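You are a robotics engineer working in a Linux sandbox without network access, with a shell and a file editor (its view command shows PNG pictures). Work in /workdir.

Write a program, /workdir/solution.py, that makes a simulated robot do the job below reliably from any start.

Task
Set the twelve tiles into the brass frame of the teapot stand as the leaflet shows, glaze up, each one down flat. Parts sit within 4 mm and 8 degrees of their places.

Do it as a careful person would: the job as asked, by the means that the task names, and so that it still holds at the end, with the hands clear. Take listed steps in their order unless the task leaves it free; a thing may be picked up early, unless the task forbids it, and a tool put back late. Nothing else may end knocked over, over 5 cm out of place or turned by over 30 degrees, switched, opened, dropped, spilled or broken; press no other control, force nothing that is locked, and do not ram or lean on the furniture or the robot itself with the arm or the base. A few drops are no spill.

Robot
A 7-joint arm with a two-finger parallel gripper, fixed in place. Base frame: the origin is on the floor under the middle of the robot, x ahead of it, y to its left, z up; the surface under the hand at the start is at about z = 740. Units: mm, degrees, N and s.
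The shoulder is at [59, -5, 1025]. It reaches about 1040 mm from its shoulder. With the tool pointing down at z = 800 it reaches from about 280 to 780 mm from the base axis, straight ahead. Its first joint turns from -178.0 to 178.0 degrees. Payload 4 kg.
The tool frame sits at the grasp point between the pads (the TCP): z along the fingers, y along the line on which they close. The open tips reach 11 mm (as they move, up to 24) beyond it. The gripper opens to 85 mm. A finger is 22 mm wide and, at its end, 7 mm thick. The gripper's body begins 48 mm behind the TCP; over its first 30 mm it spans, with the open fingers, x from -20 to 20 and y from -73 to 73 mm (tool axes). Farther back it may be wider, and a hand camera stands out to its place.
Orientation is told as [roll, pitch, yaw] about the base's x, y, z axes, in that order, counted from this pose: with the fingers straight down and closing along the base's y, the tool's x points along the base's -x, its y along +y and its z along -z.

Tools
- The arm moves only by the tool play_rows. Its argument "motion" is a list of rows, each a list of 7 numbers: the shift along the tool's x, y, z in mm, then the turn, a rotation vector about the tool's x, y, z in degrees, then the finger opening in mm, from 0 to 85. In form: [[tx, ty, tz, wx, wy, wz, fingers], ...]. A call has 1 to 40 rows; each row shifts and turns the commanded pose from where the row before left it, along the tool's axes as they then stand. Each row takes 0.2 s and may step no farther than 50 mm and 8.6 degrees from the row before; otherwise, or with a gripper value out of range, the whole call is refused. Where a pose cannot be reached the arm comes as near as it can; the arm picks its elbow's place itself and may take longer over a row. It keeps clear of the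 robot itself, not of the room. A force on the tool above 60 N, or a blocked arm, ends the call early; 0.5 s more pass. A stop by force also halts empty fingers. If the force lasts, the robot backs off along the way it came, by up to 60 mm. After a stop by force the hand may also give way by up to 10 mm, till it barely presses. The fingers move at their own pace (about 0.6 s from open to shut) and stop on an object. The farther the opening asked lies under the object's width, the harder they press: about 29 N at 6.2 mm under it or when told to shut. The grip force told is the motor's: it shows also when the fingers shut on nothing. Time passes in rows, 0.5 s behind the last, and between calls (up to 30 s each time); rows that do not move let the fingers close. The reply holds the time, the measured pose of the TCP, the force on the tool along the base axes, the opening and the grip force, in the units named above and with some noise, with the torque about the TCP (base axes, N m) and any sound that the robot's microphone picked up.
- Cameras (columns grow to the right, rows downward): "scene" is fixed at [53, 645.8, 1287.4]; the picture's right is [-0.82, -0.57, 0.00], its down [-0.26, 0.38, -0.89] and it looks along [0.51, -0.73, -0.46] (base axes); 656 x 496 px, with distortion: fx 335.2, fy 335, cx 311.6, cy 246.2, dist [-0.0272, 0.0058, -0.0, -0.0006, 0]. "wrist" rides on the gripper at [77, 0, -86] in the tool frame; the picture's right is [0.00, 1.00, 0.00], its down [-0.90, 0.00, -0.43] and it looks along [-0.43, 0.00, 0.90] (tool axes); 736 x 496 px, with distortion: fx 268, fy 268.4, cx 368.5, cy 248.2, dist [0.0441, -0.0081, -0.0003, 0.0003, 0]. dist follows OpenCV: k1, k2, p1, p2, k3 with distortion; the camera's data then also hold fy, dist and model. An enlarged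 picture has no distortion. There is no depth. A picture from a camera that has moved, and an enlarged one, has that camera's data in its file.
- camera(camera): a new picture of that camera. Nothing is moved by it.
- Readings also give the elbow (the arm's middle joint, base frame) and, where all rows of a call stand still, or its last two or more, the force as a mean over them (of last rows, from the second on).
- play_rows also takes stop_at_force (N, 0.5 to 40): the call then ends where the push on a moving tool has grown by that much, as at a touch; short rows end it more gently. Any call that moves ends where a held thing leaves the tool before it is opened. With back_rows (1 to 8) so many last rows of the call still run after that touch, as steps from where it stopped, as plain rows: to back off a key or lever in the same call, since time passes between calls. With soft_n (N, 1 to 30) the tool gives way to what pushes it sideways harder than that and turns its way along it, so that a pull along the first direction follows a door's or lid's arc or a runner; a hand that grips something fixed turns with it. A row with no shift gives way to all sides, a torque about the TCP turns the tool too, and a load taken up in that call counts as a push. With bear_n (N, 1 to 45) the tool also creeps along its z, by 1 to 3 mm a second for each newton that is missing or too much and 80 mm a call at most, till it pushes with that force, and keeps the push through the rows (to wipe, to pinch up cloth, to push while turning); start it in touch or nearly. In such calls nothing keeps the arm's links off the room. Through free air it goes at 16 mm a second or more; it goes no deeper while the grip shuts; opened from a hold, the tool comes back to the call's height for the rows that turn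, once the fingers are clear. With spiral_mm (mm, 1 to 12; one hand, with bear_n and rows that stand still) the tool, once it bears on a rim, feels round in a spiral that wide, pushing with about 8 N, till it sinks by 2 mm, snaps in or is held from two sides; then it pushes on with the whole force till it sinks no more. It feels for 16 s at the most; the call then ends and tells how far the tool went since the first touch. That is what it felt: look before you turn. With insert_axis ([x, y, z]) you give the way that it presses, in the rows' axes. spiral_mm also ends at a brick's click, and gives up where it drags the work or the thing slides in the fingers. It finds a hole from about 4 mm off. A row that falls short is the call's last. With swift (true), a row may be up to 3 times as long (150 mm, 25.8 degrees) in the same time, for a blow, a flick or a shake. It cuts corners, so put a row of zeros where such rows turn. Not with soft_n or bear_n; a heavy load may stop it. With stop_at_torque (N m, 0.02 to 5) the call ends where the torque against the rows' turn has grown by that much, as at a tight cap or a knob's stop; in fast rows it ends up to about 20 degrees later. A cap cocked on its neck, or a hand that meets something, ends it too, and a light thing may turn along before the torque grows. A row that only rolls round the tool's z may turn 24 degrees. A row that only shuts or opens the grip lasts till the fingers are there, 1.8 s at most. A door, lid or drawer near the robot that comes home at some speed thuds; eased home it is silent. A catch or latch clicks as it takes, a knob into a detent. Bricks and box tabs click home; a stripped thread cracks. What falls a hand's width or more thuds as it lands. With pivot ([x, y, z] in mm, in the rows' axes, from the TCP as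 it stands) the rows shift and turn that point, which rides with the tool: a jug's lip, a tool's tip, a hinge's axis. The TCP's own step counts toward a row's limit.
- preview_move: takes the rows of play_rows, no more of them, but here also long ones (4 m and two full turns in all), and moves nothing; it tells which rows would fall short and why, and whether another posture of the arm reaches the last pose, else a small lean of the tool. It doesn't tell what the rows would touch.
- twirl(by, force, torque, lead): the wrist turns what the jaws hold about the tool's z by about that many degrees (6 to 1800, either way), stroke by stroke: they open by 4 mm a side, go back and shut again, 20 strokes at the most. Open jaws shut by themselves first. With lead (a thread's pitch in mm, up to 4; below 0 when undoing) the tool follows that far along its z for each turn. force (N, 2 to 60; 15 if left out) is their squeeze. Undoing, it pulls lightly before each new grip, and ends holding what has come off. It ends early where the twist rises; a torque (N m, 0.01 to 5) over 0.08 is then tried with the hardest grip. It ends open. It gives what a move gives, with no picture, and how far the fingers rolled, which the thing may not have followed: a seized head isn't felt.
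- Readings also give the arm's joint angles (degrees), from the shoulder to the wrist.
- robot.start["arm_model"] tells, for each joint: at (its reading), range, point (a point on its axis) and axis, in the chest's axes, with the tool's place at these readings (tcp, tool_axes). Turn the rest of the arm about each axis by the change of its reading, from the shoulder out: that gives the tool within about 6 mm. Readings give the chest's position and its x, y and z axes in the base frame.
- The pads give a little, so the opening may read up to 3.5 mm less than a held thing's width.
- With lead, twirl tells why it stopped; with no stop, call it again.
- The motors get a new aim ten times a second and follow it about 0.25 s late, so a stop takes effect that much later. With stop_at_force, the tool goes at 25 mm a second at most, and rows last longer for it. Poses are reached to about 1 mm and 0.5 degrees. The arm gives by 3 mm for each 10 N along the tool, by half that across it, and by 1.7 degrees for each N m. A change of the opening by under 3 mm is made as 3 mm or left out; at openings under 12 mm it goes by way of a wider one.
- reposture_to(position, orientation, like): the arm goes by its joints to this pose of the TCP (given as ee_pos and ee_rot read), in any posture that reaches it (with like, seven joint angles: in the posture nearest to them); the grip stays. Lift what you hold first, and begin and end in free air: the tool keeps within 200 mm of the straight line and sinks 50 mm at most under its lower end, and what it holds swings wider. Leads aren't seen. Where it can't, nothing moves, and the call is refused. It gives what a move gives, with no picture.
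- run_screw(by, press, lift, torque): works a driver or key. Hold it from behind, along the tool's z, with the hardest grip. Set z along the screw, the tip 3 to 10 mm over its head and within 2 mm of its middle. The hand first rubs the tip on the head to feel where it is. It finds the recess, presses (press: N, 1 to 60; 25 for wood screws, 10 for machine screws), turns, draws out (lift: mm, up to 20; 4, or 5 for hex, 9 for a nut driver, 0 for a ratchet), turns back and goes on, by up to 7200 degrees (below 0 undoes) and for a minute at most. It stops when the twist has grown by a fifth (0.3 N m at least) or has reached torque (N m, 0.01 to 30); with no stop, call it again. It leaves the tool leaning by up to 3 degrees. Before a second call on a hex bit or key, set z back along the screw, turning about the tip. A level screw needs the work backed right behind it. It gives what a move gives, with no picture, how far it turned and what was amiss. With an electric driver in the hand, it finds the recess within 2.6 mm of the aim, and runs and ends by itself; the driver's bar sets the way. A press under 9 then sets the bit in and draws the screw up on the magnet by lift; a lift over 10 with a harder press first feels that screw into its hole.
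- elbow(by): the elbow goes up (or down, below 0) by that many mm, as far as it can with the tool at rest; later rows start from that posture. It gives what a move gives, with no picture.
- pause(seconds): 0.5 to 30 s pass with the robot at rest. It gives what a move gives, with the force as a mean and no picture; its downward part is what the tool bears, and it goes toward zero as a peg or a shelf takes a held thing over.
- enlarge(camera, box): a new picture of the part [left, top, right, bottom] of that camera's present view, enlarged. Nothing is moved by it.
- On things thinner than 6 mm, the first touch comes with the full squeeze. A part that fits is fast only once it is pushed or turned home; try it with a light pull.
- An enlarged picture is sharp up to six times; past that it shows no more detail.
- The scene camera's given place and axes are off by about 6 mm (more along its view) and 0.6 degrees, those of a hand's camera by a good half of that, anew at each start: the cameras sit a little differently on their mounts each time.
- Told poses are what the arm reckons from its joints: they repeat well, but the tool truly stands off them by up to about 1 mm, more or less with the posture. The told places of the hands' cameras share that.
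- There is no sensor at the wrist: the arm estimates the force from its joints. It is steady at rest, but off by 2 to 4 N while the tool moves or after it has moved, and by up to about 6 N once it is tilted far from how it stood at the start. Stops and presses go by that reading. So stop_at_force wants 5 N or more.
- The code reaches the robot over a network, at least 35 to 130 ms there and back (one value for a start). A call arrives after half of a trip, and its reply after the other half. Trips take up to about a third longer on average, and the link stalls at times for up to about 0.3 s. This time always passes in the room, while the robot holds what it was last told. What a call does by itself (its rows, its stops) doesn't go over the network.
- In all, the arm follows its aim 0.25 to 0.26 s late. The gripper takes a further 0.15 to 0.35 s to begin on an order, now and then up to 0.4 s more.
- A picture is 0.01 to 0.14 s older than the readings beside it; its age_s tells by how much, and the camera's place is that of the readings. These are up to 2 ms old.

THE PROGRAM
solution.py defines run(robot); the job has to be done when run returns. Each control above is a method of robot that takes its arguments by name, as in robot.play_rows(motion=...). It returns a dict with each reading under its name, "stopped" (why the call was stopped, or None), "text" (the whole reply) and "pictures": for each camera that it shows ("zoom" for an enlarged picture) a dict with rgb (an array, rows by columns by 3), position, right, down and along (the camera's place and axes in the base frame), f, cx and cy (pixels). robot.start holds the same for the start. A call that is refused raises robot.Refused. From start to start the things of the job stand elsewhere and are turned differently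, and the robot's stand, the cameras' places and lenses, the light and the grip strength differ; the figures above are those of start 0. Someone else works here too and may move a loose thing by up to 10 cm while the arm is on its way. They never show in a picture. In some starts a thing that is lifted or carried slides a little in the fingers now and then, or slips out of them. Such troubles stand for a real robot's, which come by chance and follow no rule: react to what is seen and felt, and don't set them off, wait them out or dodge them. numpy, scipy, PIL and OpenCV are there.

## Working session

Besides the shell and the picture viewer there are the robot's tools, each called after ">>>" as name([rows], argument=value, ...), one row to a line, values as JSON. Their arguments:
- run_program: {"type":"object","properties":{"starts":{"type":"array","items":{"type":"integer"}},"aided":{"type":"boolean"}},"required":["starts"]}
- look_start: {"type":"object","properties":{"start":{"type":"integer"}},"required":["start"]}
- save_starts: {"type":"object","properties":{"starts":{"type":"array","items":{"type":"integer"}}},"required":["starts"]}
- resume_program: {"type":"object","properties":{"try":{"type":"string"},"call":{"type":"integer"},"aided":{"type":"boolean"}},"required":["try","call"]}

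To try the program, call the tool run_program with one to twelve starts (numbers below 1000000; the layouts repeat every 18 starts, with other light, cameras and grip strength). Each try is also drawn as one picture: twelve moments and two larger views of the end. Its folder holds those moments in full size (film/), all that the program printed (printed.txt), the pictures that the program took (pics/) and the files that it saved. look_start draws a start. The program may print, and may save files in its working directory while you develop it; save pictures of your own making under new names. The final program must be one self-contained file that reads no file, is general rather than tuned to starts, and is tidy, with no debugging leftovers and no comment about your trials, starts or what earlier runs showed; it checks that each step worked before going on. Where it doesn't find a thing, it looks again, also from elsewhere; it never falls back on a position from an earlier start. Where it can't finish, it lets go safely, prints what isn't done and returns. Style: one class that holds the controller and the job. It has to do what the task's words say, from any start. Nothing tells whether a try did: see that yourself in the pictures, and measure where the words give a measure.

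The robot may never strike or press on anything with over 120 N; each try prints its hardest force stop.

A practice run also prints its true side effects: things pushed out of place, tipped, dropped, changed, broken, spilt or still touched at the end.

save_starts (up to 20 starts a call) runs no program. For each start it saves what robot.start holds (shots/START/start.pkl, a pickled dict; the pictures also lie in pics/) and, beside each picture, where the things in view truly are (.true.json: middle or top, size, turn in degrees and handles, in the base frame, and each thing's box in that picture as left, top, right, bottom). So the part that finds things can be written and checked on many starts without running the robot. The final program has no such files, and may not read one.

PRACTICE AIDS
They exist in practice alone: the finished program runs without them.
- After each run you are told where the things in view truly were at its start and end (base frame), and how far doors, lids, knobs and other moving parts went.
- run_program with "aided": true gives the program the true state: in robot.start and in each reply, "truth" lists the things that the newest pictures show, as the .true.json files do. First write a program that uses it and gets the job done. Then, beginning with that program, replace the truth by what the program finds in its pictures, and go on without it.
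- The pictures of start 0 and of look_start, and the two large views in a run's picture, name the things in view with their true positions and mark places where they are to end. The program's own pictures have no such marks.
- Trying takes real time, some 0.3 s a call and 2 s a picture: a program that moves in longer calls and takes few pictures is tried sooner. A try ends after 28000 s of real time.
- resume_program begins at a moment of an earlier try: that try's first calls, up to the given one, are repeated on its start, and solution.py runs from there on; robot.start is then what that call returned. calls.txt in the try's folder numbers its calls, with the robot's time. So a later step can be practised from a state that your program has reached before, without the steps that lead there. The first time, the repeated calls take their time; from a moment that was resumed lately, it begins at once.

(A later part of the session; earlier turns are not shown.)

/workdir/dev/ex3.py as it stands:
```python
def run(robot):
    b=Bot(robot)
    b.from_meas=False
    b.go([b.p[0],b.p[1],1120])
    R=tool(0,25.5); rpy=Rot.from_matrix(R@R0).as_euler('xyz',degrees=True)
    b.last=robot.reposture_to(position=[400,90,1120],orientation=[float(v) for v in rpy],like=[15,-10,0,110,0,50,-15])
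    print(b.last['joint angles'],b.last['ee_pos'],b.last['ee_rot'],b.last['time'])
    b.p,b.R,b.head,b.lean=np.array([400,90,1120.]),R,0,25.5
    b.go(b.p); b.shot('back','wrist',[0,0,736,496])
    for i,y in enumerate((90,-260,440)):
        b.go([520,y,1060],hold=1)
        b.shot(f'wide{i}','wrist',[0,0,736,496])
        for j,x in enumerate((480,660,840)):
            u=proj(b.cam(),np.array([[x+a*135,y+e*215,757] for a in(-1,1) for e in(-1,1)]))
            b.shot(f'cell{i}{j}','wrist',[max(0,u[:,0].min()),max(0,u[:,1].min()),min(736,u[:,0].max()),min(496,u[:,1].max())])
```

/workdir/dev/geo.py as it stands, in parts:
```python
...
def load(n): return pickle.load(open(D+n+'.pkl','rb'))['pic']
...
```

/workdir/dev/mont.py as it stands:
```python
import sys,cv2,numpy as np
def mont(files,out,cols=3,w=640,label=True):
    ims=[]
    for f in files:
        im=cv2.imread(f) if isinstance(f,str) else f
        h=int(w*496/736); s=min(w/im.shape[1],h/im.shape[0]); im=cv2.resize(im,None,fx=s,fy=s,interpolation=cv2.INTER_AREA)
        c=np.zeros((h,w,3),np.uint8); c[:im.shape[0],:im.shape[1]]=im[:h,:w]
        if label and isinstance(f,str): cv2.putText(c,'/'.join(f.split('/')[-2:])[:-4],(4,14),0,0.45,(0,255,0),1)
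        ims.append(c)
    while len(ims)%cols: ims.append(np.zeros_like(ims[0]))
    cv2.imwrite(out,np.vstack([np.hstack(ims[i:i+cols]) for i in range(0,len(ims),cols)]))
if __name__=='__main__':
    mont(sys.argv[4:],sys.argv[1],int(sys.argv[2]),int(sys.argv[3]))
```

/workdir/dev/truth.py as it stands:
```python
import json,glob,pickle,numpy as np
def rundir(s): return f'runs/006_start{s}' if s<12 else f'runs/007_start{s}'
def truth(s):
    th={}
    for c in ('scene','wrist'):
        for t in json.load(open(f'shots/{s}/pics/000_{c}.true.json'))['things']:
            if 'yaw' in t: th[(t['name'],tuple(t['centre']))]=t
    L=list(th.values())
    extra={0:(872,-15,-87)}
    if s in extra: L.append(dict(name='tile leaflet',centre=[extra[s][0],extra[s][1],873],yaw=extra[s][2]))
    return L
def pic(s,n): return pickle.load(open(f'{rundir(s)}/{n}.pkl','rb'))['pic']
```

View /workdir/my/m1.png

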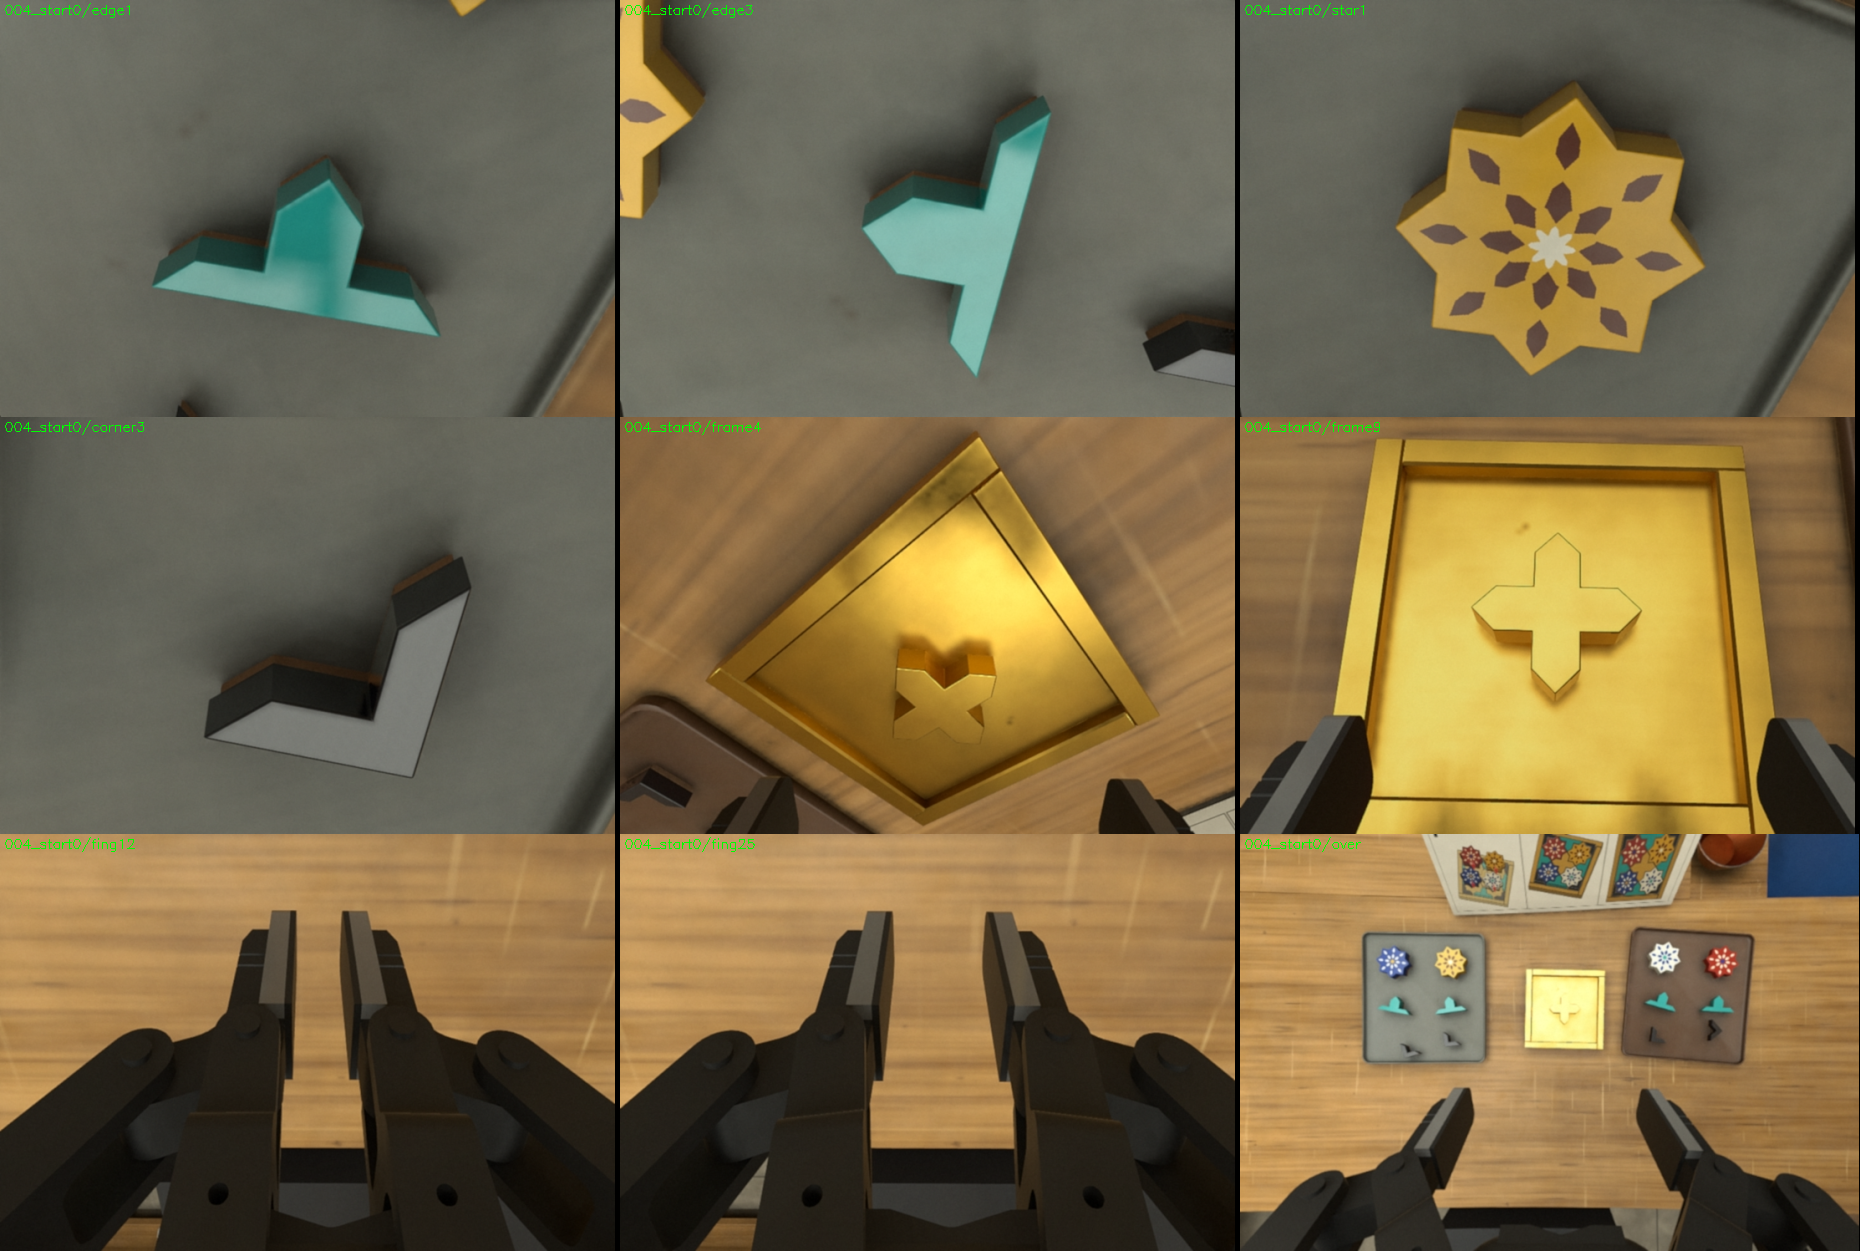

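```bash
cd /workdir; mkdir -p src; cat > src/a_geometry.py <<'EOF'
"""Sets the twelve tiles into the brass frame of the teapot stand.

All things are modelled as prisms and found by fitting their edges to enlarged
pictures of the hand camera. Poses are 4 x 4 matrices; units are mm and degrees.
"""
import itertools
from types import SimpleNamespace as Record

import cv2
import numpy as np
from numpy.linalg import inv, norm
from scipy import fft, ndimage, optimize
from scipy.spatial.transform import Rotation


# ---------------------------------------------------------------- geometry

def pose(x=0.0, y=0.0, z=0.0, yaw=0.0, pitch=0.0, roll=0.0):
    matrix = np.eye(4)
    matrix[:3, :3] = Rotation.from_euler("xyz", [roll, pitch, yaw], degrees=True).as_matrix()
    matrix[:3, 3] = x, y, z
    return matrix


def pose_of(step):
    """The pose of a shift and a rotation vector; also takes a stack of them."""
    step = np.array(step, float)
    matrix = np.tile(np.eye(4), step.shape[:-1] + (1, 1))
    matrix[..., :3, :3] = Rotation.from_rotvec(step[..., 3:], degrees=True).as_matrix()
    matrix[..., :3, 3] = step[..., :3]
    return matrix


def step_of(matrix):
    return np.r_[matrix[:3, 3], Rotation.from_matrix(matrix[:3, :3]).as_rotvec(degrees=True)]


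def apply(matrix, points):
    return points @ np.swapaxes(matrix[..., :3, :3], -1, -2) + matrix[..., None, :3, 3]


def wrap(angle):
    return (angle + 180) % 360 - 180


def yaw_of(matrix):
    return np.degrees(np.arctan2(matrix[1, 0], matrix[0, 0]))


def tilt_of(matrix):
    return np.degrees(np.arccos(np.clip(matrix[2, 2], -1, 1)))


def apart(a, b):
    """The distance between two poses as seen from above."""
    return norm(a[:2, 3] - b[:2, 3])


def repeat(points, times):
    """The plane points, repeated round the origin."""
    return np.vstack([np.array(points, float) @ pose(yaw=360 * k / times)[:2, :2].T
                      for k in range(times)])


def box(left, right, near, far):
    return np.array([[left, near], [right, near], [right, far], [left, far]], float)


def prism(outline, low, high, place=np.eye(4)):
    return Record(outline=np.array(outline, float), low=low, high=high, place=place)


def prism_distance(solid, points):
    """How far points, given in the prism's axes, lie outside it (below 0: inside)."""
    start = solid.outline
    side = np.roll(start, -1, 0) - start
    dx, dy = points[..., :1] - start[:, 0], points[..., 1:2] - start[:, 1]
    along = np.clip((dx * side[:, 0] + dy * side[:, 1]) / (side ** 2).sum(1), 0, 1)
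    flat = np.hypot(dx - along * side[:, 0], dy - along * side[:, 1]).min(-1)
    crossed = ((dy < 0) != (dy < side[:, 1])) & ((dx * side[:, 1] < dy * side[:, 0]) == (side[:, 1] > 0))
    flat[crossed.sum(-1) % 2 == 1] *= -1
    height = np.maximum(solid.low - points[..., 2], points[..., 2] - solid.high)
    return np.where(np.minimum(flat, height) > 0, np.hypot(flat, height), np.maximum(flat, height))


def hidden(points, eye, things):
    """Which of the points the things hide from the eye."""
    result = np.zeros(len(points), bool)
    points = points + 0.5 * (eye - points) / norm(eye - points, axis=1, keepdims=True)
    for thing in things:
        for solid in thing.shape.solids:
            inward = inv(thing.pose @ solid.place)
            start = apply(inward, points)
            ray = apply(inward, eye[None]) - start + 1e-9
            low, high = np.r_[solid.outline.min(0), solid.low], np.r_[solid.outline.max(0), solid.high]
            ends = np.sort([(low - start) / ray, (high - start) / ray], axis=0)
            first, last = np.maximum(ends[0].max(1), 0), np.minimum(ends[1].min(1), 1)
            test = np.flatnonzero((last > first) & ~result)
            steps = np.linspace(first[test], last[test], 12)[1:-1, :, None]
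            result[test] = (prism_distance(solid, start[test] + steps * ray[test]) < 0).any(0)
    return result


# ------------------------------------------------------------------ shapes

def lines(segments, spacing, weight=1.0, inset=0.0):
    """Samples of straight edges, in rows of point, direction, outward normal and weight."""
    rows = []
    for start, end in np.array(segments, float):
        length = norm(end - start)
        direction = (end - start) / length
        outward = np.cross(direction, [0, 0, 1]) * bool(inset)
        count = max(1, round(length / spacing))
        for share in (np.arange(count) + 1) / (count + 1):
            rows.append(np.r_[start + share * (end - start) - inset * outward, direction, outward, weight])
    return np.array(rows)


def ring(outline, z, spacing, weight=1.0, inset=0.0):
    points = np.c_[outline, np.full(len(outline), z)]
    return lines(list(zip(points, np.roll(points, -1, 0))), spacing, weight, inset)


def shape(solids, edges=(), turn=360, grain=1.0):
    """turn: the angle after which it looks the same; grain: the resolution to seek it at."""
    edges = np.vstack(edges) if len(edges) else np.zeros((0, 10))
    radius = max(norm(apply(s.place, np.c_[s.outline, np.full(len(s.outline), z)])[:, :2], axis=1).max()
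                 for s in solids for z in (s.low, s.high))
    return Record(solids=solids, edges=edges, turn=turn, grain=grain, radius=radius)


def tile_shape(outline, turn=360, decor=()):
    """A tile, with its origin on the glazed top."""
    sides = lines([[[*point, -1], [*point, -GLAZE + 1]] for point in outline], 4, 0.3)
    edges = [ring(outline, 0, 2, inset=0.2), ring(outline, -GLAZE, 3, 0.3), sides, *decor]
    return shape([prism(outline, -TILE, 0)], edges, turn)


def frame_shape():
    """The frame, with its origin on the cross, level with the tops of seated tiles."""
    cross = repeat([[21.62, -8.38], [30, 0], [21.62, 8.38], [8.38, 8.38]], 4)
    solids = [prism(box(-75, 75, -75, 75), -FRAME, -TILE), prism(cross, -TILE, 0)]
    solids += [prism(box(-75, 63, -75, -63), -TILE, -RIM, pose(yaw=yaw)) for yaw in (0, 90, 180, 270)]
    edges = [ring(cross, 0, 3, inset=0.4), ring(repeat([[74.7, 74.7]], 4), -RIM, 5),
             ring(repeat([[64, 64]], 4), -RIM, 5)]
    return shape(solids, edges, turn=90, grain=2.0)


def tray_shape():
    """A tray, with its origin on a level with its rim."""
    solids = [prism(box(-115, 115, -125, 125), -TRAY, -TRAY_DEPTH)]
    for yaw in (0, 180):
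        solids += [prism(side, -TRAY_DEPTH, 0, pose(yaw=yaw))
                   for side in (box(109, 115, -125, 125), box(-115, 115, 119, 125))]
    return shape(solids, [ring(box(-115, 115, -125, 125), 0, 10)], turn=180, grain=3.0)


def leaflet_shape():
    """The leaflet on its easel, with its origin on the table; x is the reader's right."""
    board = pose(y=-96.5, roll=60)
    print_lines = [[[-210, 0], [210, 0]], [[-210, 305], [210, 305]], [[-210, 135], [210, 135]]]
    print_lines += [[[u, 0], [u, top]] for u, top in ((-210, 305), (210, 305), (-69, 260), (69, 260))]
    segments = apply(board, np.pad(np.array(print_lines, float), ((0, 0), (0, 0), (0, 1))))
    easel = prism([[-96, 0], [97, 0], [60, 265]], -210, 210, pose(yaw=90, roll=90))
    return shape([easel], [lines(segments, 15)], grain=4.0)


def hand_shape(opening):
    """What of the gripper hides things from the camera, in the tool's axes."""
    half, tip = opening / 2, finger_reach(opening)
    finger = [[half - 0.5, tip + 0.5], [half + 8, tip + 0.5], [half + 19, tip - 14],
              [half + 21, tip - 38], [half - 0.5, tip - 38]]
    link = [[half - 1, tip - 36], [half + 36, tip - 36], [80, -90], [0, -90]]
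    return shape([prism(outline, -width, width, pose(yaw=yaw, roll=90))
                  for outline, width in ((finger, 11.5), (link, 20)) for yaw in (90, -90)])


def finger_reach(opening):
    """How far the finger tips stand beyond the TCP."""
    return 24 - 57.15 + np.sqrt(57.15 ** 2 - ((opening - 12) / 2) ** 2)


TILE, GLAZE = 15.0, 11.0            # a tile's height, and how far the glaze runs down its sides
FRAME, RIM = 24.0, 6.5              # the frame's height, and how far its rim lies under the cross
TRAY, TRAY_DEPTH = 11.0, 7.0
ARM_WIDTH, STEM_WIDTH = 7.68, 16.76

PETALS = repeat([[5.4, 0], [8.5, -2.5], [13.8, 0], [8.5, 2.5],
                 [16.4, 0], [20, -2.1], [25.1, 0], [20, 2.1]], 8).reshape(-1, 4, 2)
SHAPES = {
    "corner": tile_shape(np.array([[0, 0], [28.6, 0], [20.92, 7.68], [7.68, 7.68],
                                   [7.68, 20.92], [0, 28.6]]) - 14.3),
    "edge": tile_shape(np.array([[-29.3, 0], [29.3, 0], [21.62, 7.68], [8.38, 7.68], [8.38, 20.92],
                                 [0, 29.3], [-8.38, 20.92], [-8.38, 7.68], [-21.62, 7.68]]) - [0, 14.65]),
    "star": tile_shape(repeat([[30, 0], [21.21, 8.79]], 8), 45,
                       [ring(petal, 0, 5, 0.3) for petal in PETALS]),
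    "frame": frame_shape(),
    "tray": tray_shape(),
    "leaflet": leaflet_shape(),
}


def new_thing(kind, place):
    return Record(kind=kind, shape=SHAPES[kind], pose=place, colour=None, slot=None, score=0.0)

EOF
cat > src/b_vision.py <<'EOF'

# ------------------------------------------------------------------ vision

def make_view(picture, mount_error, opening):
    """A picture with its camera's corrected pose and the gripper that stands in it."""
    told = np.eye(4)
    axes = np.c_[picture["right"], picture["down"], picture["along"]]
    told[:3, :3], told[:3, 3] = Rotation.from_matrix(axes).as_matrix(), picture["position"]
    hand = Record(shape=hand_shape(opening), pose=told @ inv(CAMERA))
    return Record(image=np.sqrt(np.asarray(picture["rgb"], np.float32)), f=picture["f"],
                  centre=complex(picture["cx"], picture["cy"]), camera=told @ mount_error, hand=hand)


def project(view, points):
    """The pixels of base frame points, as complex numbers column + row * j."""
    seen = apply(inv(view.camera), points)
    return view.centre + view.f * (seen[..., 0] + 1j * seen[..., 1]) / np.maximum(seen[..., 2], 1)


def in_picture(view, pixels, margin=3):
    rows, columns = view.image.shape[:2]
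    return ((pixels.real > margin) & (pixels.real < columns - 1 - margin)
            & (pixels.imag > margin) & (pixels.imag < rows - 1 - margin))


def visible(view, points, things):
    return in_picture(view, project(view, points)) & ~hidden(points, view.camera[:3, 3], [view.hand, *things])


def pixels_per_mm(view, point):
    return view.f / max(apply(inv(view.camera), point[None])[0, 2], 30)


def sample(image, pixels):
    """The image's values at a two-dimensional array of pixels."""
    return cv2.remap(image, pixels.real.astype(np.float32), pixels.imag.astype(np.float32),
                     cv2.INTER_LINEAR, borderMode=cv2.BORDER_REPLICATE)


def edge_field(image, blur):
    """For each pixel the doubled angle of the edge there, as a vector up to 1 long."""
    image = cv2.GaussianBlur(image, (0, 0), blur)
    dx, dy = cv2.Scharr(image, -1, 1, 0, scale=1 / 32), cv2.Scharr(image, -1, 0, 1, scale=1 / 32)
    xx, yy, xy = (dx * dx).sum(2), (dy * dy).sum(2), (dx * dy).sum(2)
    floor = 12 * np.median(xx + yy) + 0.004 / blur ** 2
    return np.dstack([xx - yy, 2 * xy]) / (xx + yy + floor)[..., None].astype(np.float32)


def candidates(view, kind, centre, half, level, least):
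    """Poses at which the outline of a kind matches the view, rectified on a level plane."""
    outline = SHAPES[kind]
    grain = outline.grain
    x, y = (c + np.arange(-int(h / grain), int(h / grain) + 1) * grain for c, h in zip(centre, half))
    pixels = project(view, np.dstack([*np.meshgrid(x, y), np.full((len(y), len(x)), level)]))
    blur = max(0.7, 0.3 * grain * pixels_per_mm(view, np.r_[centre, level]))
    field = sample(cv2.GaussianBlur(edge_field(view.image, blur), (0, 0), blur), pixels)
    across, along = np.gradient(pixels)
    across, along = across / abs(across), along / abs(along)
    field = (field[..., 0] + 1j * field[..., 1]) * np.conj(along) ** 2 * in_picture(view, pixels)
    field = np.conj(field) if (across / along).imag.mean() < 0 else field
    size = [fft.next_fast_len(n + int(outline.radius / grain)) for n in field.shape]
    spectrum = fft.fft2(field.astype(np.complex64), size)
    edges = outline.edges[(outline.edges[:, 9] == 1) | (outline.edges[:, 2] == 0)]
    yaws = np.linspace(0, outline.turn, int(outline.turn * outline.radius / grain / 100) + 1, endpoint=False)
    scores = []
    for yaw in yaws:
        spin = np.exp(1j * np.radians(yaw))
        at = np.round((edges[:, 0] + 1j * edges[:, 1]) * spin / grain)
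        template = np.zeros(size, np.complex64)
        np.add.at(template, (at.imag.astype(int), at.real.astype(int)),
                  -((edges[:, 3] + 1j * edges[:, 4]) * spin) ** 2 / len(edges))
        scores.append(fft.ifft2(spectrum * np.conj(fft.fft2(template))).real[:len(y), :len(x)])
    best, which = np.max(scores, 0), np.argmax(scores, 0)
    peaks = np.argwhere((best == ndimage.maximum_filter(best, 7)) & (best > least))
    peaks = sorted(map(tuple, peaks), key=lambda peak: -best[peak])
    return [(best[i, j], pose(x[j], y[i], level, yaws[which[i, j]])) for i, j in peaks]

EOF
cat > dev/lib.py <<'EOF'
import glob,sys,os,pickle,time
sys.path.insert(0,'/workdir/dev')
from truth import truth,pic,rundir
from mont import mont
import numpy as np
np.set_printoptions(suppress=True,linewidth=200,precision=2)
exec(compile(''.join(open(f).read() for f in sorted(glob.glob('/workdir/src/[a-y]_*.py'))),'SRC','exec'),globals())
if 'CAMERA' not in globals(): CAMERA=pose(77,0,-86)@pose(pitch=-25.55)@pose(yaw=90)
def kind_of(n): return 'frame' if 'frame' in n else 'leaflet' if 'leaf' in n else 'tray' if 'tray' in n else n.split()[1]
def true_things(T):
    out=[]
    for t in T:
        k=kind_of(t['name']); z=740 if k=='leaflet' else t['foot_top_z'][1]
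        th=new_thing(k,pose(t['centre'][0],t['centre'][1],z,t['yaw'])); th.colour=t['name'].split()[0]; out.append(th)
    return out
def draw(view,things,scale=1,others=()):
    im=cv2.resize((view.image**2).astype(np.uint8)[...,::-1],None,fx=scale,fy=scale,interpolation=cv2.INTER_CUBIC)
    for t in things:
        P=apply(t.pose,t.shape.edges[:,:3]); v=visible(view,P,[*things,*others]); u=(project(view,P)+.5+.5j)*scale-.5-.5j
        for p,ok,w in zip(u,v,t.shape.edges[:,9]):
            if ok: cv2.circle(im,(int(round(p.real*8)),int(round(p.imag*8))),8,(255,0,255) if w==1 else (255,255,0),-1,cv2.LINE_AA,3)
    return im
EOF
cat > dev/t1.py <<'EOF'
from lib import *
for s in (0,2,5,10,13):
    T=true_things(truth(s))
    for n in ('cell01','cell11','cell21','cell22'):
        v=make_view(pic(s,n),np.eye(4),85); i,j=int(n[4]),int(n[5]); c=((480,660,840)[j],(90,-260,440)[i])
        for k in ('corner','edge','star'):
            t=time.time(); C=candidates(v,k,c,(140,215),758,0.25); dt=time.time()-t
            o=''
            for sc,P in C[:9]:
                m=[q for q in T if q.kind==k and apart(q.pose,P)<11 and abs(wrap((yaw_of(q.pose)-yaw_of(P))*360/q.shape.turn))<20*360/q.shape.turn]
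                o+=f"{sc:.2f}{'*' if m else ''} "
            nt=sum(q.kind==k and abs(q.pose[0,3]-c[0])<125 and abs(q.pose[1,3]-c[1])<190 for q in T)
            print(s,n,k,nt,len(C),f'{dt:.1f}s',o)
EOF
cd /workdir; python3 dev/t1.py
```

```text
0 cell01 corner 0 316 0.5s 0.69 0.64 0.64 0.62 0.59 0.59 0.58 0.57 0.56 
0 cell01 edge 1 381 0.8s 0.87* 0.67* 0.57 0.55 0.54 0.53 0.52 0.52 0.51 
0 cell01 star 1 2 0.2s 0.81* 0.52* 
0 cell11 corner 1 374 0.5s 0.81* 0.67 0.66 0.65 0.64 0.57* 0.57 0.55 0.54 
0 cell11 edge 2 335 1.0s 0.90* 0.87* 0.56 0.53 0.52 0.51 0.51 0.51 0.50 
0 cell11 star 2 2 0.2s 0.84* 0.80* 
0 cell21 corner 0 162 0.5s 0.66 0.63 0.63 0.60 0.59 0.50 0.49 0.49 0.45 
0 cell21 edge 1 212 0.7s 0.93* 0.50 0.50 0.50 0.49 0.48 0.48 0.47 0.47 
0 cell21 star 1 1 0.1s 0.74* 
0 cell22 corner 0 90 0.4s 0.48 0.46 0.43 0.43 0.39 0.39 0.38 0.38 0.37 
0 cell22 edge 0 162 0.6s 0.49 0.48 0.48 0.46 0.46 0.43 0.42 0.42 0.42 
0 cell22 star 0 0 0.1s 
2 cell01 corner 2 327 0.3s 0.72* 0.68 0.67* 0.65 0.64 0.59 0.58 0.56 0.55 
2 cell01 edge 1 377 0.6s 0.89* 0.53 0.51 0.50 0.50 0.50 0.49 0.49 0.49 
2 cell01 star 1 1 0.1s 0.76* 
2 cell11 corner 1 183 0.5s 0.68* 0.65 0.64 0.58 0.57 0.53 0.50 0.49 0.49 
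2 cell11 edge 1 204 0.7s 0.88* 0.51 0.50 0.49 0.49 0.47 0.47 0.47 0.47 
2 cell11 star 1 1 0.1s 0.75* 
2 cell21 corner 2 358 0.6s 0.82* 0.80* 0.67 0.65 0.65 0.62 0.54 0.52 0.52 
2 cell21 edge 2 349 0.7s 0.92* 0.85* 0.53 0.53 0.52 0.52 0.52 0.52 0.52 
2 cell21 star 2 2 0.2s 0.78* 0.75* 
2 cell22 corner 2 155 0.4s 0.81* 0.79* 0.53 0.50 0.48* 0.47 0.47 0.47 0.46 
2 cell22 edge 0 103 0.8s 0.52 0.52 0.52 0.52 0.51 0.50 0.50 0.49 0.49 
2 cell22 star 0 0 0.1s 
5 cell01 corner 1 277 0.4s 0.68 0.64 0.62 0.61* 0.57 0.56 0.55 0.54 0.54 
5 cell01 edge 1 415 0.8s 0.87* 0.51 0.50 0.50 0.49 0.48 0.48 0.48 0.48 
5 cell01 star 1 1 0.1s 0.74* 
5 cell11 corner 1 145 0.4s 0.75* 0.65 0.64 0.57 0.53 0.50 0.49 0.48 0.45 
5 cell11 edge 1 183 0.7s 0.84* 0.47 0.46 0.46 0.46 0.46 0.45 0.44 0.44 
5 cell11 star 1 1 0.1s 0.74* 
5 cell21 corner 2 305 0.3s 0.77* 0.68 0.67* 0.66 0.63 0.62 0.52 0.50 0.50 
5 cell21 edge 2 352 0.8s 0.89* 0.85* 0.50 0.50 0.49 0.49 0.48 0.48 0.48 
5 cell21 star 2 2 0.1s 0.79* 0.71* 
5 cell22 corner 2 128 0.4s 0.78* 0.68* 0.51 0.49* 0.47 0.46 0.46 0.44 0.44 
5 cell22 edge 0 102 0.6s 0.49 0.49 0.49 0.49 0.48 0.48 0.48 0.46 0.45 
5 cell22 star 0 0 0.1s 
10 cell01 corner 1 305 0.4s 0.66 0.65* 0.63 0.62 0.60 0.56 0.55 0.53 0.53 
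10 cell01 edge 1 388 0.8s 0.86* 0.53 0.50 0.50 0.49 0.49 0.49 0.49 0.49 
10 cell01 star 1 1 0.1s 0.80* 
10 cell11 corner 1 149 0.4s 0.82* 0.64 0.61 0.56 0.54 0.54 0.47 0.46 0.45 
10 cell11 edge 1 207 0.6s 0.88* 0.51 0.50 0.49 0.47 0.46 0.46 0.46 0.46 
10 cell11 star 1 1 0.1s 0.78* 
10 cell21 corner 1 314 0.4s 0.81* 0.68 0.65 0.62 0.61 0.54 0.54 0.51 0.51 
10 cell21 edge 2 319 0.6s 0.88* 0.84* 0.51 0.50 0.50 0.50 0.49 0.49 0.49 
10 cell21 star 2 2 0.1s 0.78* 0.72* 
10 cell22 corner 2 114 0.4s 0.82* 0.80* 0.53 0.49* 0.48 0.46 0.46 0.45 0.43 
10 cell22 edge 0 104 0.6s 0.51 0.50 0.50 0.49 0.48 0.48 0.48 0.48 0.48 
10 cell22 star 0 0 0.1s 
13 cell01 corner 1 273 0.4s 0.67 0.63 0.63* 0.62* 0.61 0.60 0.59 0.52 0.52 
13 cell01 edge 1 373 0.6s 0.80* 0.56 0.50 0.49 0.49 0.49 0.48 0.48 0.48 
13 cell01 star 1 1 0.1s 0.75* 
13 cell11 corner 1 129 0.4s 0.67* 0.64 0.59 0.53* 0.51 0.51 0.48 0.48 0.47 
13 cell11 edge 1 159 0.6s 0.87* 0.49 0.49 0.47 0.46 0.46 0.44 0.43 0.42 
13 cell11 star 1 1 0.1s 0.77* 
13 cell21 corner 2 275 0.4s 0.79* 0.78* 0.62 0.61 0.61 0.60 0.58* 0.51 0.50 
13 cell21 edge 2 340 0.7s 0.87* 0.85* 0.50 0.50 0.50 0.50 0.50 0.49 0.49 
13 cell21 star 2 2 0.1s 0.83* 0.75* 
13 cell22 corner 2 118 0.4s 0.80* 0.80* 0.61* 0.49 0.46 0.44 0.43* 0.43 0.40* 
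13 cell22 edge 0 105 0.7s 0.51 0.50 0.50 0.50 0.50 0.48 0.48 0.48 0.47 
13 cell22 star 0 0 0.1s 
```

```bash
cd /workdir; cat > src/c_fit.py <<'EOF'

def seen_edges(thing, view, others):
    edges = thing.shape.edges
    return edges[visible(view, apply(thing.pose, edges[:, :3]), [thing, *others])]


def search(thing, views, spread, others=(), count=600):
    """Moves a thing to where its edges match the views best, within about twice the spread."""
    spread, grain = np.array(spread, float), thing.shape.grain
    layers = []
    for view in views:
        edges = seen_edges(thing, view, others)
        if len(edges):
            density = pixels_per_mm(view, thing.pose[:3, 3])
            scale = min(1.0, 3 / density)
            image = cv2.resize(view.image, None, fx=scale, fy=scale, interpolation=cv2.INTER_AREA)
            layers.append((view, edges[::len(edges) // 150 + 1], edge_field(image, 0.7), scale, density))
    if not layers:
        return
    chance = np.random.default_rng(0)
    mean, covariance = np.zeros(6), np.diag(spread ** 2)
    for blur in np.geomspace(max(0.4, 0.35 * spread[:2].max()), 0.3 * grain, 7):
        steps = chance.multivariate_normal(mean, covariance, count)
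        places = thing.pose @ pose_of(steps)
        merit = -0.004 * ((steps / spread) ** 2).sum(1)
        for view, edges, field, scale, density in layers:
            at = project(view, apply(places, edges[:, :3]))
            way = project(view, apply(places, edges[:, :3] + edges[:, 3:6])) - at
            width = max(0.5, blur * density * scale)
            found = sample(cv2.GaussianBlur(field, (0, 0), width), (at + 0.5 + 0.5j) * scale - 0.5 - 0.5j)
            match = -((found[..., 0] - 1j * found[..., 1]) * (way / abs(way)) ** 2).real
            merit += match @ edges[:, 9] / edges[:, 9].sum() / len(layers) * max(1, width / 1.5)
        best = steps[np.argsort(-merit)[:count // 20]]
        mean, covariance = best.mean(0), 1.3 * np.cov(best.T) + np.diag((0.02 * spread) ** 2)
    thing.pose = thing.pose @ pose_of(mean)


def measure_edges(thing, view, edges, window):
    """How far each edge lies off in the view, how that changes with the pose, and how clear it is.

    Lengths come in units of the view's accuracy.
    """
    density = pixels_per_mm(view, thing.pose[:3, 3])
    unit = max(0.6, 0.15 * density)
    at = project(view, apply(thing.pose, edges[:, :3]))
    way = project(view, apply(thing.pose, edges[:, :3] + 0.1 * edges[:, 3:6])) - at
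    normal = 1j * way / abs(way)
    offsets = np.arange(-10, 10.1, 0.25)
    profile = np.mean([sample(view.image, at[:, None] + normal[:, None] * unit * (offsets + 1j * tap))
                       for tap in range(-3, 4)], 0)
    slope = norm(ndimage.gaussian_filter1d(profile, 3, axis=1, order=1), axis=2) * 4
    slope = ndimage.gaussian_filter1d(slope, 2, axis=1)
    peaks = (slope[:, 1:-1] >= slope[:, :-2]) & (slope[:, 1:-1] > slope[:, 2:])
    rating = peaks * slope[:, 1:-1] * np.exp(-0.5 * (offsets[1:-1] / window) ** 2)
    index = rating.argmax(1) + 1
    before, top, after = (slope[np.arange(len(at)), index + k] for k in (-1, 0, 1))
    off = offsets[index] + 0.125 * (after - before) / np.maximum(2 * top - before - after, 1e-6)
    floor = 1.5 * np.percentile(slope, 20) + 0.03
    clarity = peaks.any(1) * top ** 2 / (top ** 2 + floor ** 2)
    moved = [*apply(thing.pose @ pose_of(0.01 * np.eye(6)), edges[:, :3]),
             apply(thing.pose, edges[:, :3] + 0.01 * edges[:, 6:9])]
    change = ((project(view, np.array(moved)) - at) / normal).real.T / (0.01 * unit)
    return np.clip(off, -10, 10), change, clarity


def refine(thing, views, spread, others=(), prior=None):
    """Fits a thing's pose to the nearest edges; its score is the share of its outline that is there."""
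    prior = thing.pose if prior is None else prior
    stiffness = np.diag(1 / np.r_[spread, 0.1] ** 2)        # the seventh unknown widens the outline
    layers = [(view, seen_edges(thing, view, others)) for view in views]
    layers = [(view, edges) for view, edges in layers if (edges[:, 9] == 1).sum() >= 10]
    thing.score = 0.0
    if not layers:
        return
    weight = np.concatenate([edges[:, 9] for _, edges in layers])
    for window in (4, 2.5, 2):
        parts = [measure_edges(thing, view, edges, window) for view, edges in layers]
        off, change, clarity = (np.concatenate(part) for part in zip(*parts))
        drift = np.r_[step_of(inv(prior) @ thing.pose), 0]
        step = np.zeros(7)
        for softness in (window, 2, 1, 1):
            trust = weight ** 2 * clarity / (1 + ((off - change @ step) / softness) ** 2) / 2
            information = change.T @ (change * trust[:, None]) + stiffness
            step = np.linalg.solve(information, change.T @ (trust * off) - stiffness @ drift)
        thing.pose = thing.pose @ pose_of(step[:6])
    hits = clarity * np.exp(-0.5 * ((off - change @ step) / 1.5) ** 2)
    ends = np.cumsum([len(edges) for _, edges in layers])[:-1]
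    thing.score = min(np.average(h, weights=w ** 2) for h, w in zip(np.split(hits, ends), np.split(weight, ends)))
    thing.information = inv(inv(information)[:6, :6])


def fit(thing, views, spread, others=()):
    prior = thing.pose
    search(thing, views, spread, others)
    refine(thing, views, spread, others, prior)
    return thing.score

EOF
cat > dev/t2.py <<'EOF'
from lib import *
D='runs/004_start0/'
he=pose_of([-3.1,-2.4,2.2,.27,.09,-.28])
P0=dict(frame=pose(583.15,-26.25,764,-90.9),corner=pose(526.3,187.8,759,-82),edge=pose(590.2,191.4,759,-81.1),star=pose(669.1,189.9,759,-77.7))
rng=np.random.default_rng(1); ims=[]
for k,n in (('frame',10),('corner',5),('edge',5),('star',5)):
    for i in range(n):
        v=make_view(pickle.load(open(f'{D}{k}{i}.pkl','rb'))['pic'],he,85)
        o=''
        for rep in range(3):
            th=new_thing(k,P0[k]@pose_of(rng.normal(size=6)*[1.5,1.5,.5,.3,.3,2]))
            t=time.time(); sc=fit(th,[v],[2,2,2,2,2,3]); dt=time.time()-t
            o+=f'{step_of(inv(P0[k])@th.pose)} {sc:.2f} |'
        print(k,i,o,f'{dt:.2f}',np.sqrt(np.diag(inv(th.information))))
        if i in(1,3): ims.append(draw(v,[th],2))
mont(ims,'my/m1.png',3,660)
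EOF
python3 dev/t2.py | sed 's/  */ /g'
```

```text
frame 0 [-0.22 0.18 -0.28 -0.05 -0.01 -0.05] 0.98 |[-0.22 0.18 -0.28 -0.05 -0.01 -0.05] 0.98 |[-0.22 0.18 -0.28 -0.05 -0.01 -0.05] 0.98 | 0.11 [0.04 0.04 0.06 0.09 0.08 0.03]
frame 1 [ 0.11 0.7 -0.49 -0.03 0.01 -0.03] 0.95 |[ 0.11 0.69 -0.5 -0.03 0.01 -0.03] 0.95 |[ 0.11 0.69 -0.5 -0.03 0.01 -0.03] 0.95 | 0.13 [0.04 0.03 0.05 0.05 0.07 0.03]
frame 2 [-0.74 0.29 -0.33 -0. -0.09 -0.05] 0.94 |[-0.74 0.29 -0.33 -0. -0.09 -0.05] 0.94 |[-0.74 0.29 -0.33 -0. -0.09 -0.05] 0.94 | 0.16 [0.04 0.05 0.07 0.09 0.06 0.04]
frame 3 [-0.53 -0.52 -0.25 -0.11 -0.02 -0.01] 0.95 |[-0.53 -0.52 -0.26 -0.11 -0.02 -0.01] 0.95 |[-0.53 -0.52 -0.26 -0.11 -0.02 -0.01] 0.95 | 0.15 [0.04 0.04 0.09 0.08 0.08 0.04]
frame 4 [-0.59 -1.12 -0.59 -0.08 0.06 -0. ] 0.92 |[-0.59 -1.12 -0.58 -0.08 0.06 -0. ] 0.92 |[-0.58 -1.12 -0.59 -0.08 0.06 -0. ] 0.92 | 0.29 [0.04 0.05 0.09 0.06 0.07 0.04]
frame 5 [ 0.86 0.28 -0.7 -0.01 -0.06 -0.06] 0.97 |[ 0.86 0.28 -0.7 -0.01 -0.07 -0.06] 0.97 |[ 0.86 0.28 -0.7 -0.01 -0.07 -0.06] 0.97 | 0.16 [0.04 0.04 0.07 0.08 0.06 0.03]
frame 6 [ 0.67 -0.68 -0.28 -0.09 -0.02 -0.09] 0.96 |[ 0.67 -0.67 -0.28 -0.09 -0.02 -0.09] 0.96 |[ 0.67 -0.68 -0.29 -0.09 -0.02 -0.09] 0.96 | 0.15 [0.04 0.04 0.09 0.08 0.08 0.04]
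frame 7 [ 0.48 -0.16 -0.21 -0.07 -0.05 -0.07] 0.98 |[ 0.48 -0.16 -0.21 -0.06 -0.05 -0.07] 0.98 |[ 0.48 -0.16 -0.21 -0.06 -0.05 -0.07] 0.98 | 0.15 [0.03 0.04 0.07 0.09 0.08 0.03]
frame 8 [-0.2 0.28 -0.45 -0.06 -0.01 -0.05] 0.97 |[-0.2 0.27 -0.46 -0.06 -0.01 -0.05] 0.97 |[-0.21 0.28 -0.46 -0.06 -0.01 -0.05] 0.97 | 0.17 [0.04 0.03 0.09 0.08 0.1 0.03]
frame 9 [-0.23 -0.6 -0.57 -0.15 0.05 -0.03] 0.97 |[-0.23 -0.6 -0.57 -0.15 0.05 -0.03] 0.97 |[-0.23 -0.6 -0.57 -0.15 0.05 -0.03] 0.97 | 0.14 [0.04 0.03 0.07 0.07 0.07 0.04]
corner 0 [ 0.35 -0.56 0.25 0.27 -1.06 -0.14] 0.93 |[ 0.34 -0.56 0.14 -0.5 -1.37 -0.1 ] 0.94 |[ 0.36 -0.57 0.36 -1.09 -0.78 -0.08] 0.94 | 0.05 [0.07 0.06 1.12 1.5 1.85 0.21]
corner 1 [ 0.51 -0.13 -0.66 -0.85 -1.09 0.25] 0.93 |[ 0.53 -0.24 -0.91 -0.68 -0.84 0.15] 0.94 |[ 0.53 -0.25 -0.96 -0.84 -0.75 0.15] 0.94 | 0.06 [0.07 0.5 1. 0.95 0.82 0.27]
corner 2 [-0.49 -0.47 0.05 0.15 -1.4 0.08] 0.92 |[-0.45 -0.47 -0.02 0.1 -1.46 0.05] 0.92 |[-0.59 -0.5 0.32 -0.07 -1.51 -0.05] 0.91 | 0.05 [0.41 0.08 1. 0.98 0.86 0.34]
corner 3 [ 0.82 -0.57 -0.71 0.13 0.39 -0.2 ] 0.98 |[ 0.86 -0.55 -0.65 -0.01 0.48 -0.18] 0.98 |[ 0.69 -0.61 -0.95 0.02 0.36 -0.15] 0.98 | 0.06 [0.5 0.21 1. 0.85 0.99 0.42]
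corner 4 [ 0.97 -1.17 0.6 -0.14 0.58 0.28] 0.95 |[ 0.83 -1.06 0.24 -0.02 0.59 0.26] 0.95 |[ 0.96 -1.16 0.52 -0.24 0.8 0.31] 0.95 | 0.06 [0.39 0.33 1.02 0.82 1.02 0.23]
edge 0 [ 0.11 -0.21 0.23 0.34 -0.79 0.03] 0.96 |[ 0.11 -0.2 0.26 0.07 -0.57 0.02] 0.96 |[ 0.11 -0.2 0.32 0.06 -0.66 0.03] 0.96 | 0.08 [0.05 0.05 0.69 1.18 1.23 0.11]
edge 1 [ 0.03 0.69 -0.31 0.17 -0.27 0.1 ] 0.94 |[ 0.03 0.7 -0.28 0.16 -0.2 0.07] 0.94 |[ 0.03 0.69 -0.32 0.1 -0.24 0.09] 0.94 | 0.09 [0.09 0.33 0.62 0.65 0.48 0.23]
edge 2 [-0.5 0.09 -0.72 -0.32 -0.34 -0.04] 0.93 |[-0.59 0.08 -0.54 -0.44 -0.3 -0.05] 0.93 |[-0.64 0.07 -0.43 -0.52 -0.22 -0.06] 0.93 | 0.09 [0.34 0.06 0.71 0.7 0.61 0.12]
edge 3 [ 0.79 -0.11 0.03 0.25 0.17 0. ] 0.97 |[ 0.91 -0.06 0.29 0.2 0.1 0.01] 0.97 |[ 0.83 -0.09 0.12 0.25 0.13 0.01] 0.97 | 0.08 [0.32 0.13 0.68 0.73 0.55 0.15]
edge 4 [ 0.55 -0.42 -0.35 0.33 0.39 0.09] 0.96 |[ 0.53 -0.4 -0.42 0.29 0.48 0.11] 0.96 |[ 0.62 -0.49 -0.14 0.23 0.33 0.07] 0.96 | 0.08 [0.24 0.23 0.73 0.61 0.78 0.22]
star 0 [ 0.08 -0.2 1.65 -0.36 -0.27 -0.04] 0.95 |[ 0.09 -0.21 1.74 -0.3 -0.16 -0.05] 0.95 |[ 0.09 -0.2 1.62 -0.43 -0.26 -0.04] 0.95 | 0.07 [0.05 0.05 0.73 0.81 0.81 0.08]
star 1 [-0.17 1.41 0.84 0.03 -0.17 -0. ] 0.93 |[-0.17 1.37 0.76 0.02 -0.16 -0.01] 0.93 |[-0.17 1.4 0.82 0.02 -0.16 -0.01] 0.93 | 0.07 [0.06 0.3 0.59 0.27 0.27 0.11]
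star 2 [-1.37 -0.18 1.02 0.03 0.06 -0.03] 0.94 |[-1.37 -0.18 1.01 0.03 0.07 -0.03] 0.94 |[-1.26 -0.16 0.8 0.04 0.04 -0.03] 0.94 | 0.07 [0.28 0.06 0.58 0.27 0.27 0.1 ]
star 3 [ 1.35 0.19 0.94 -0.09 -0.1 -0.02] 0.94 |[ 1.36 0.19 0.95 -0.08 -0.1 -0.02] 0.94 |[ 1.41 0.19 1.05 -0.08 -0.1 -0.02] 0.94 | 0.07 [0.28 0.06 0.58 0.27 0.27 0.11]
star 4 [ 0.86 -1.02 0.99 -0.19 -0.06 -0.05] 0.93 |[ 0.82 -0.97 0.87 -0.18 -0.04 -0.05] 0.94 |[ 0.84 -0.99 0.92 -0.18 -0.05 -0.05] 0.93 | 0.07 [0.19 0.23 0.59 0.27 0.27 0.11]
```

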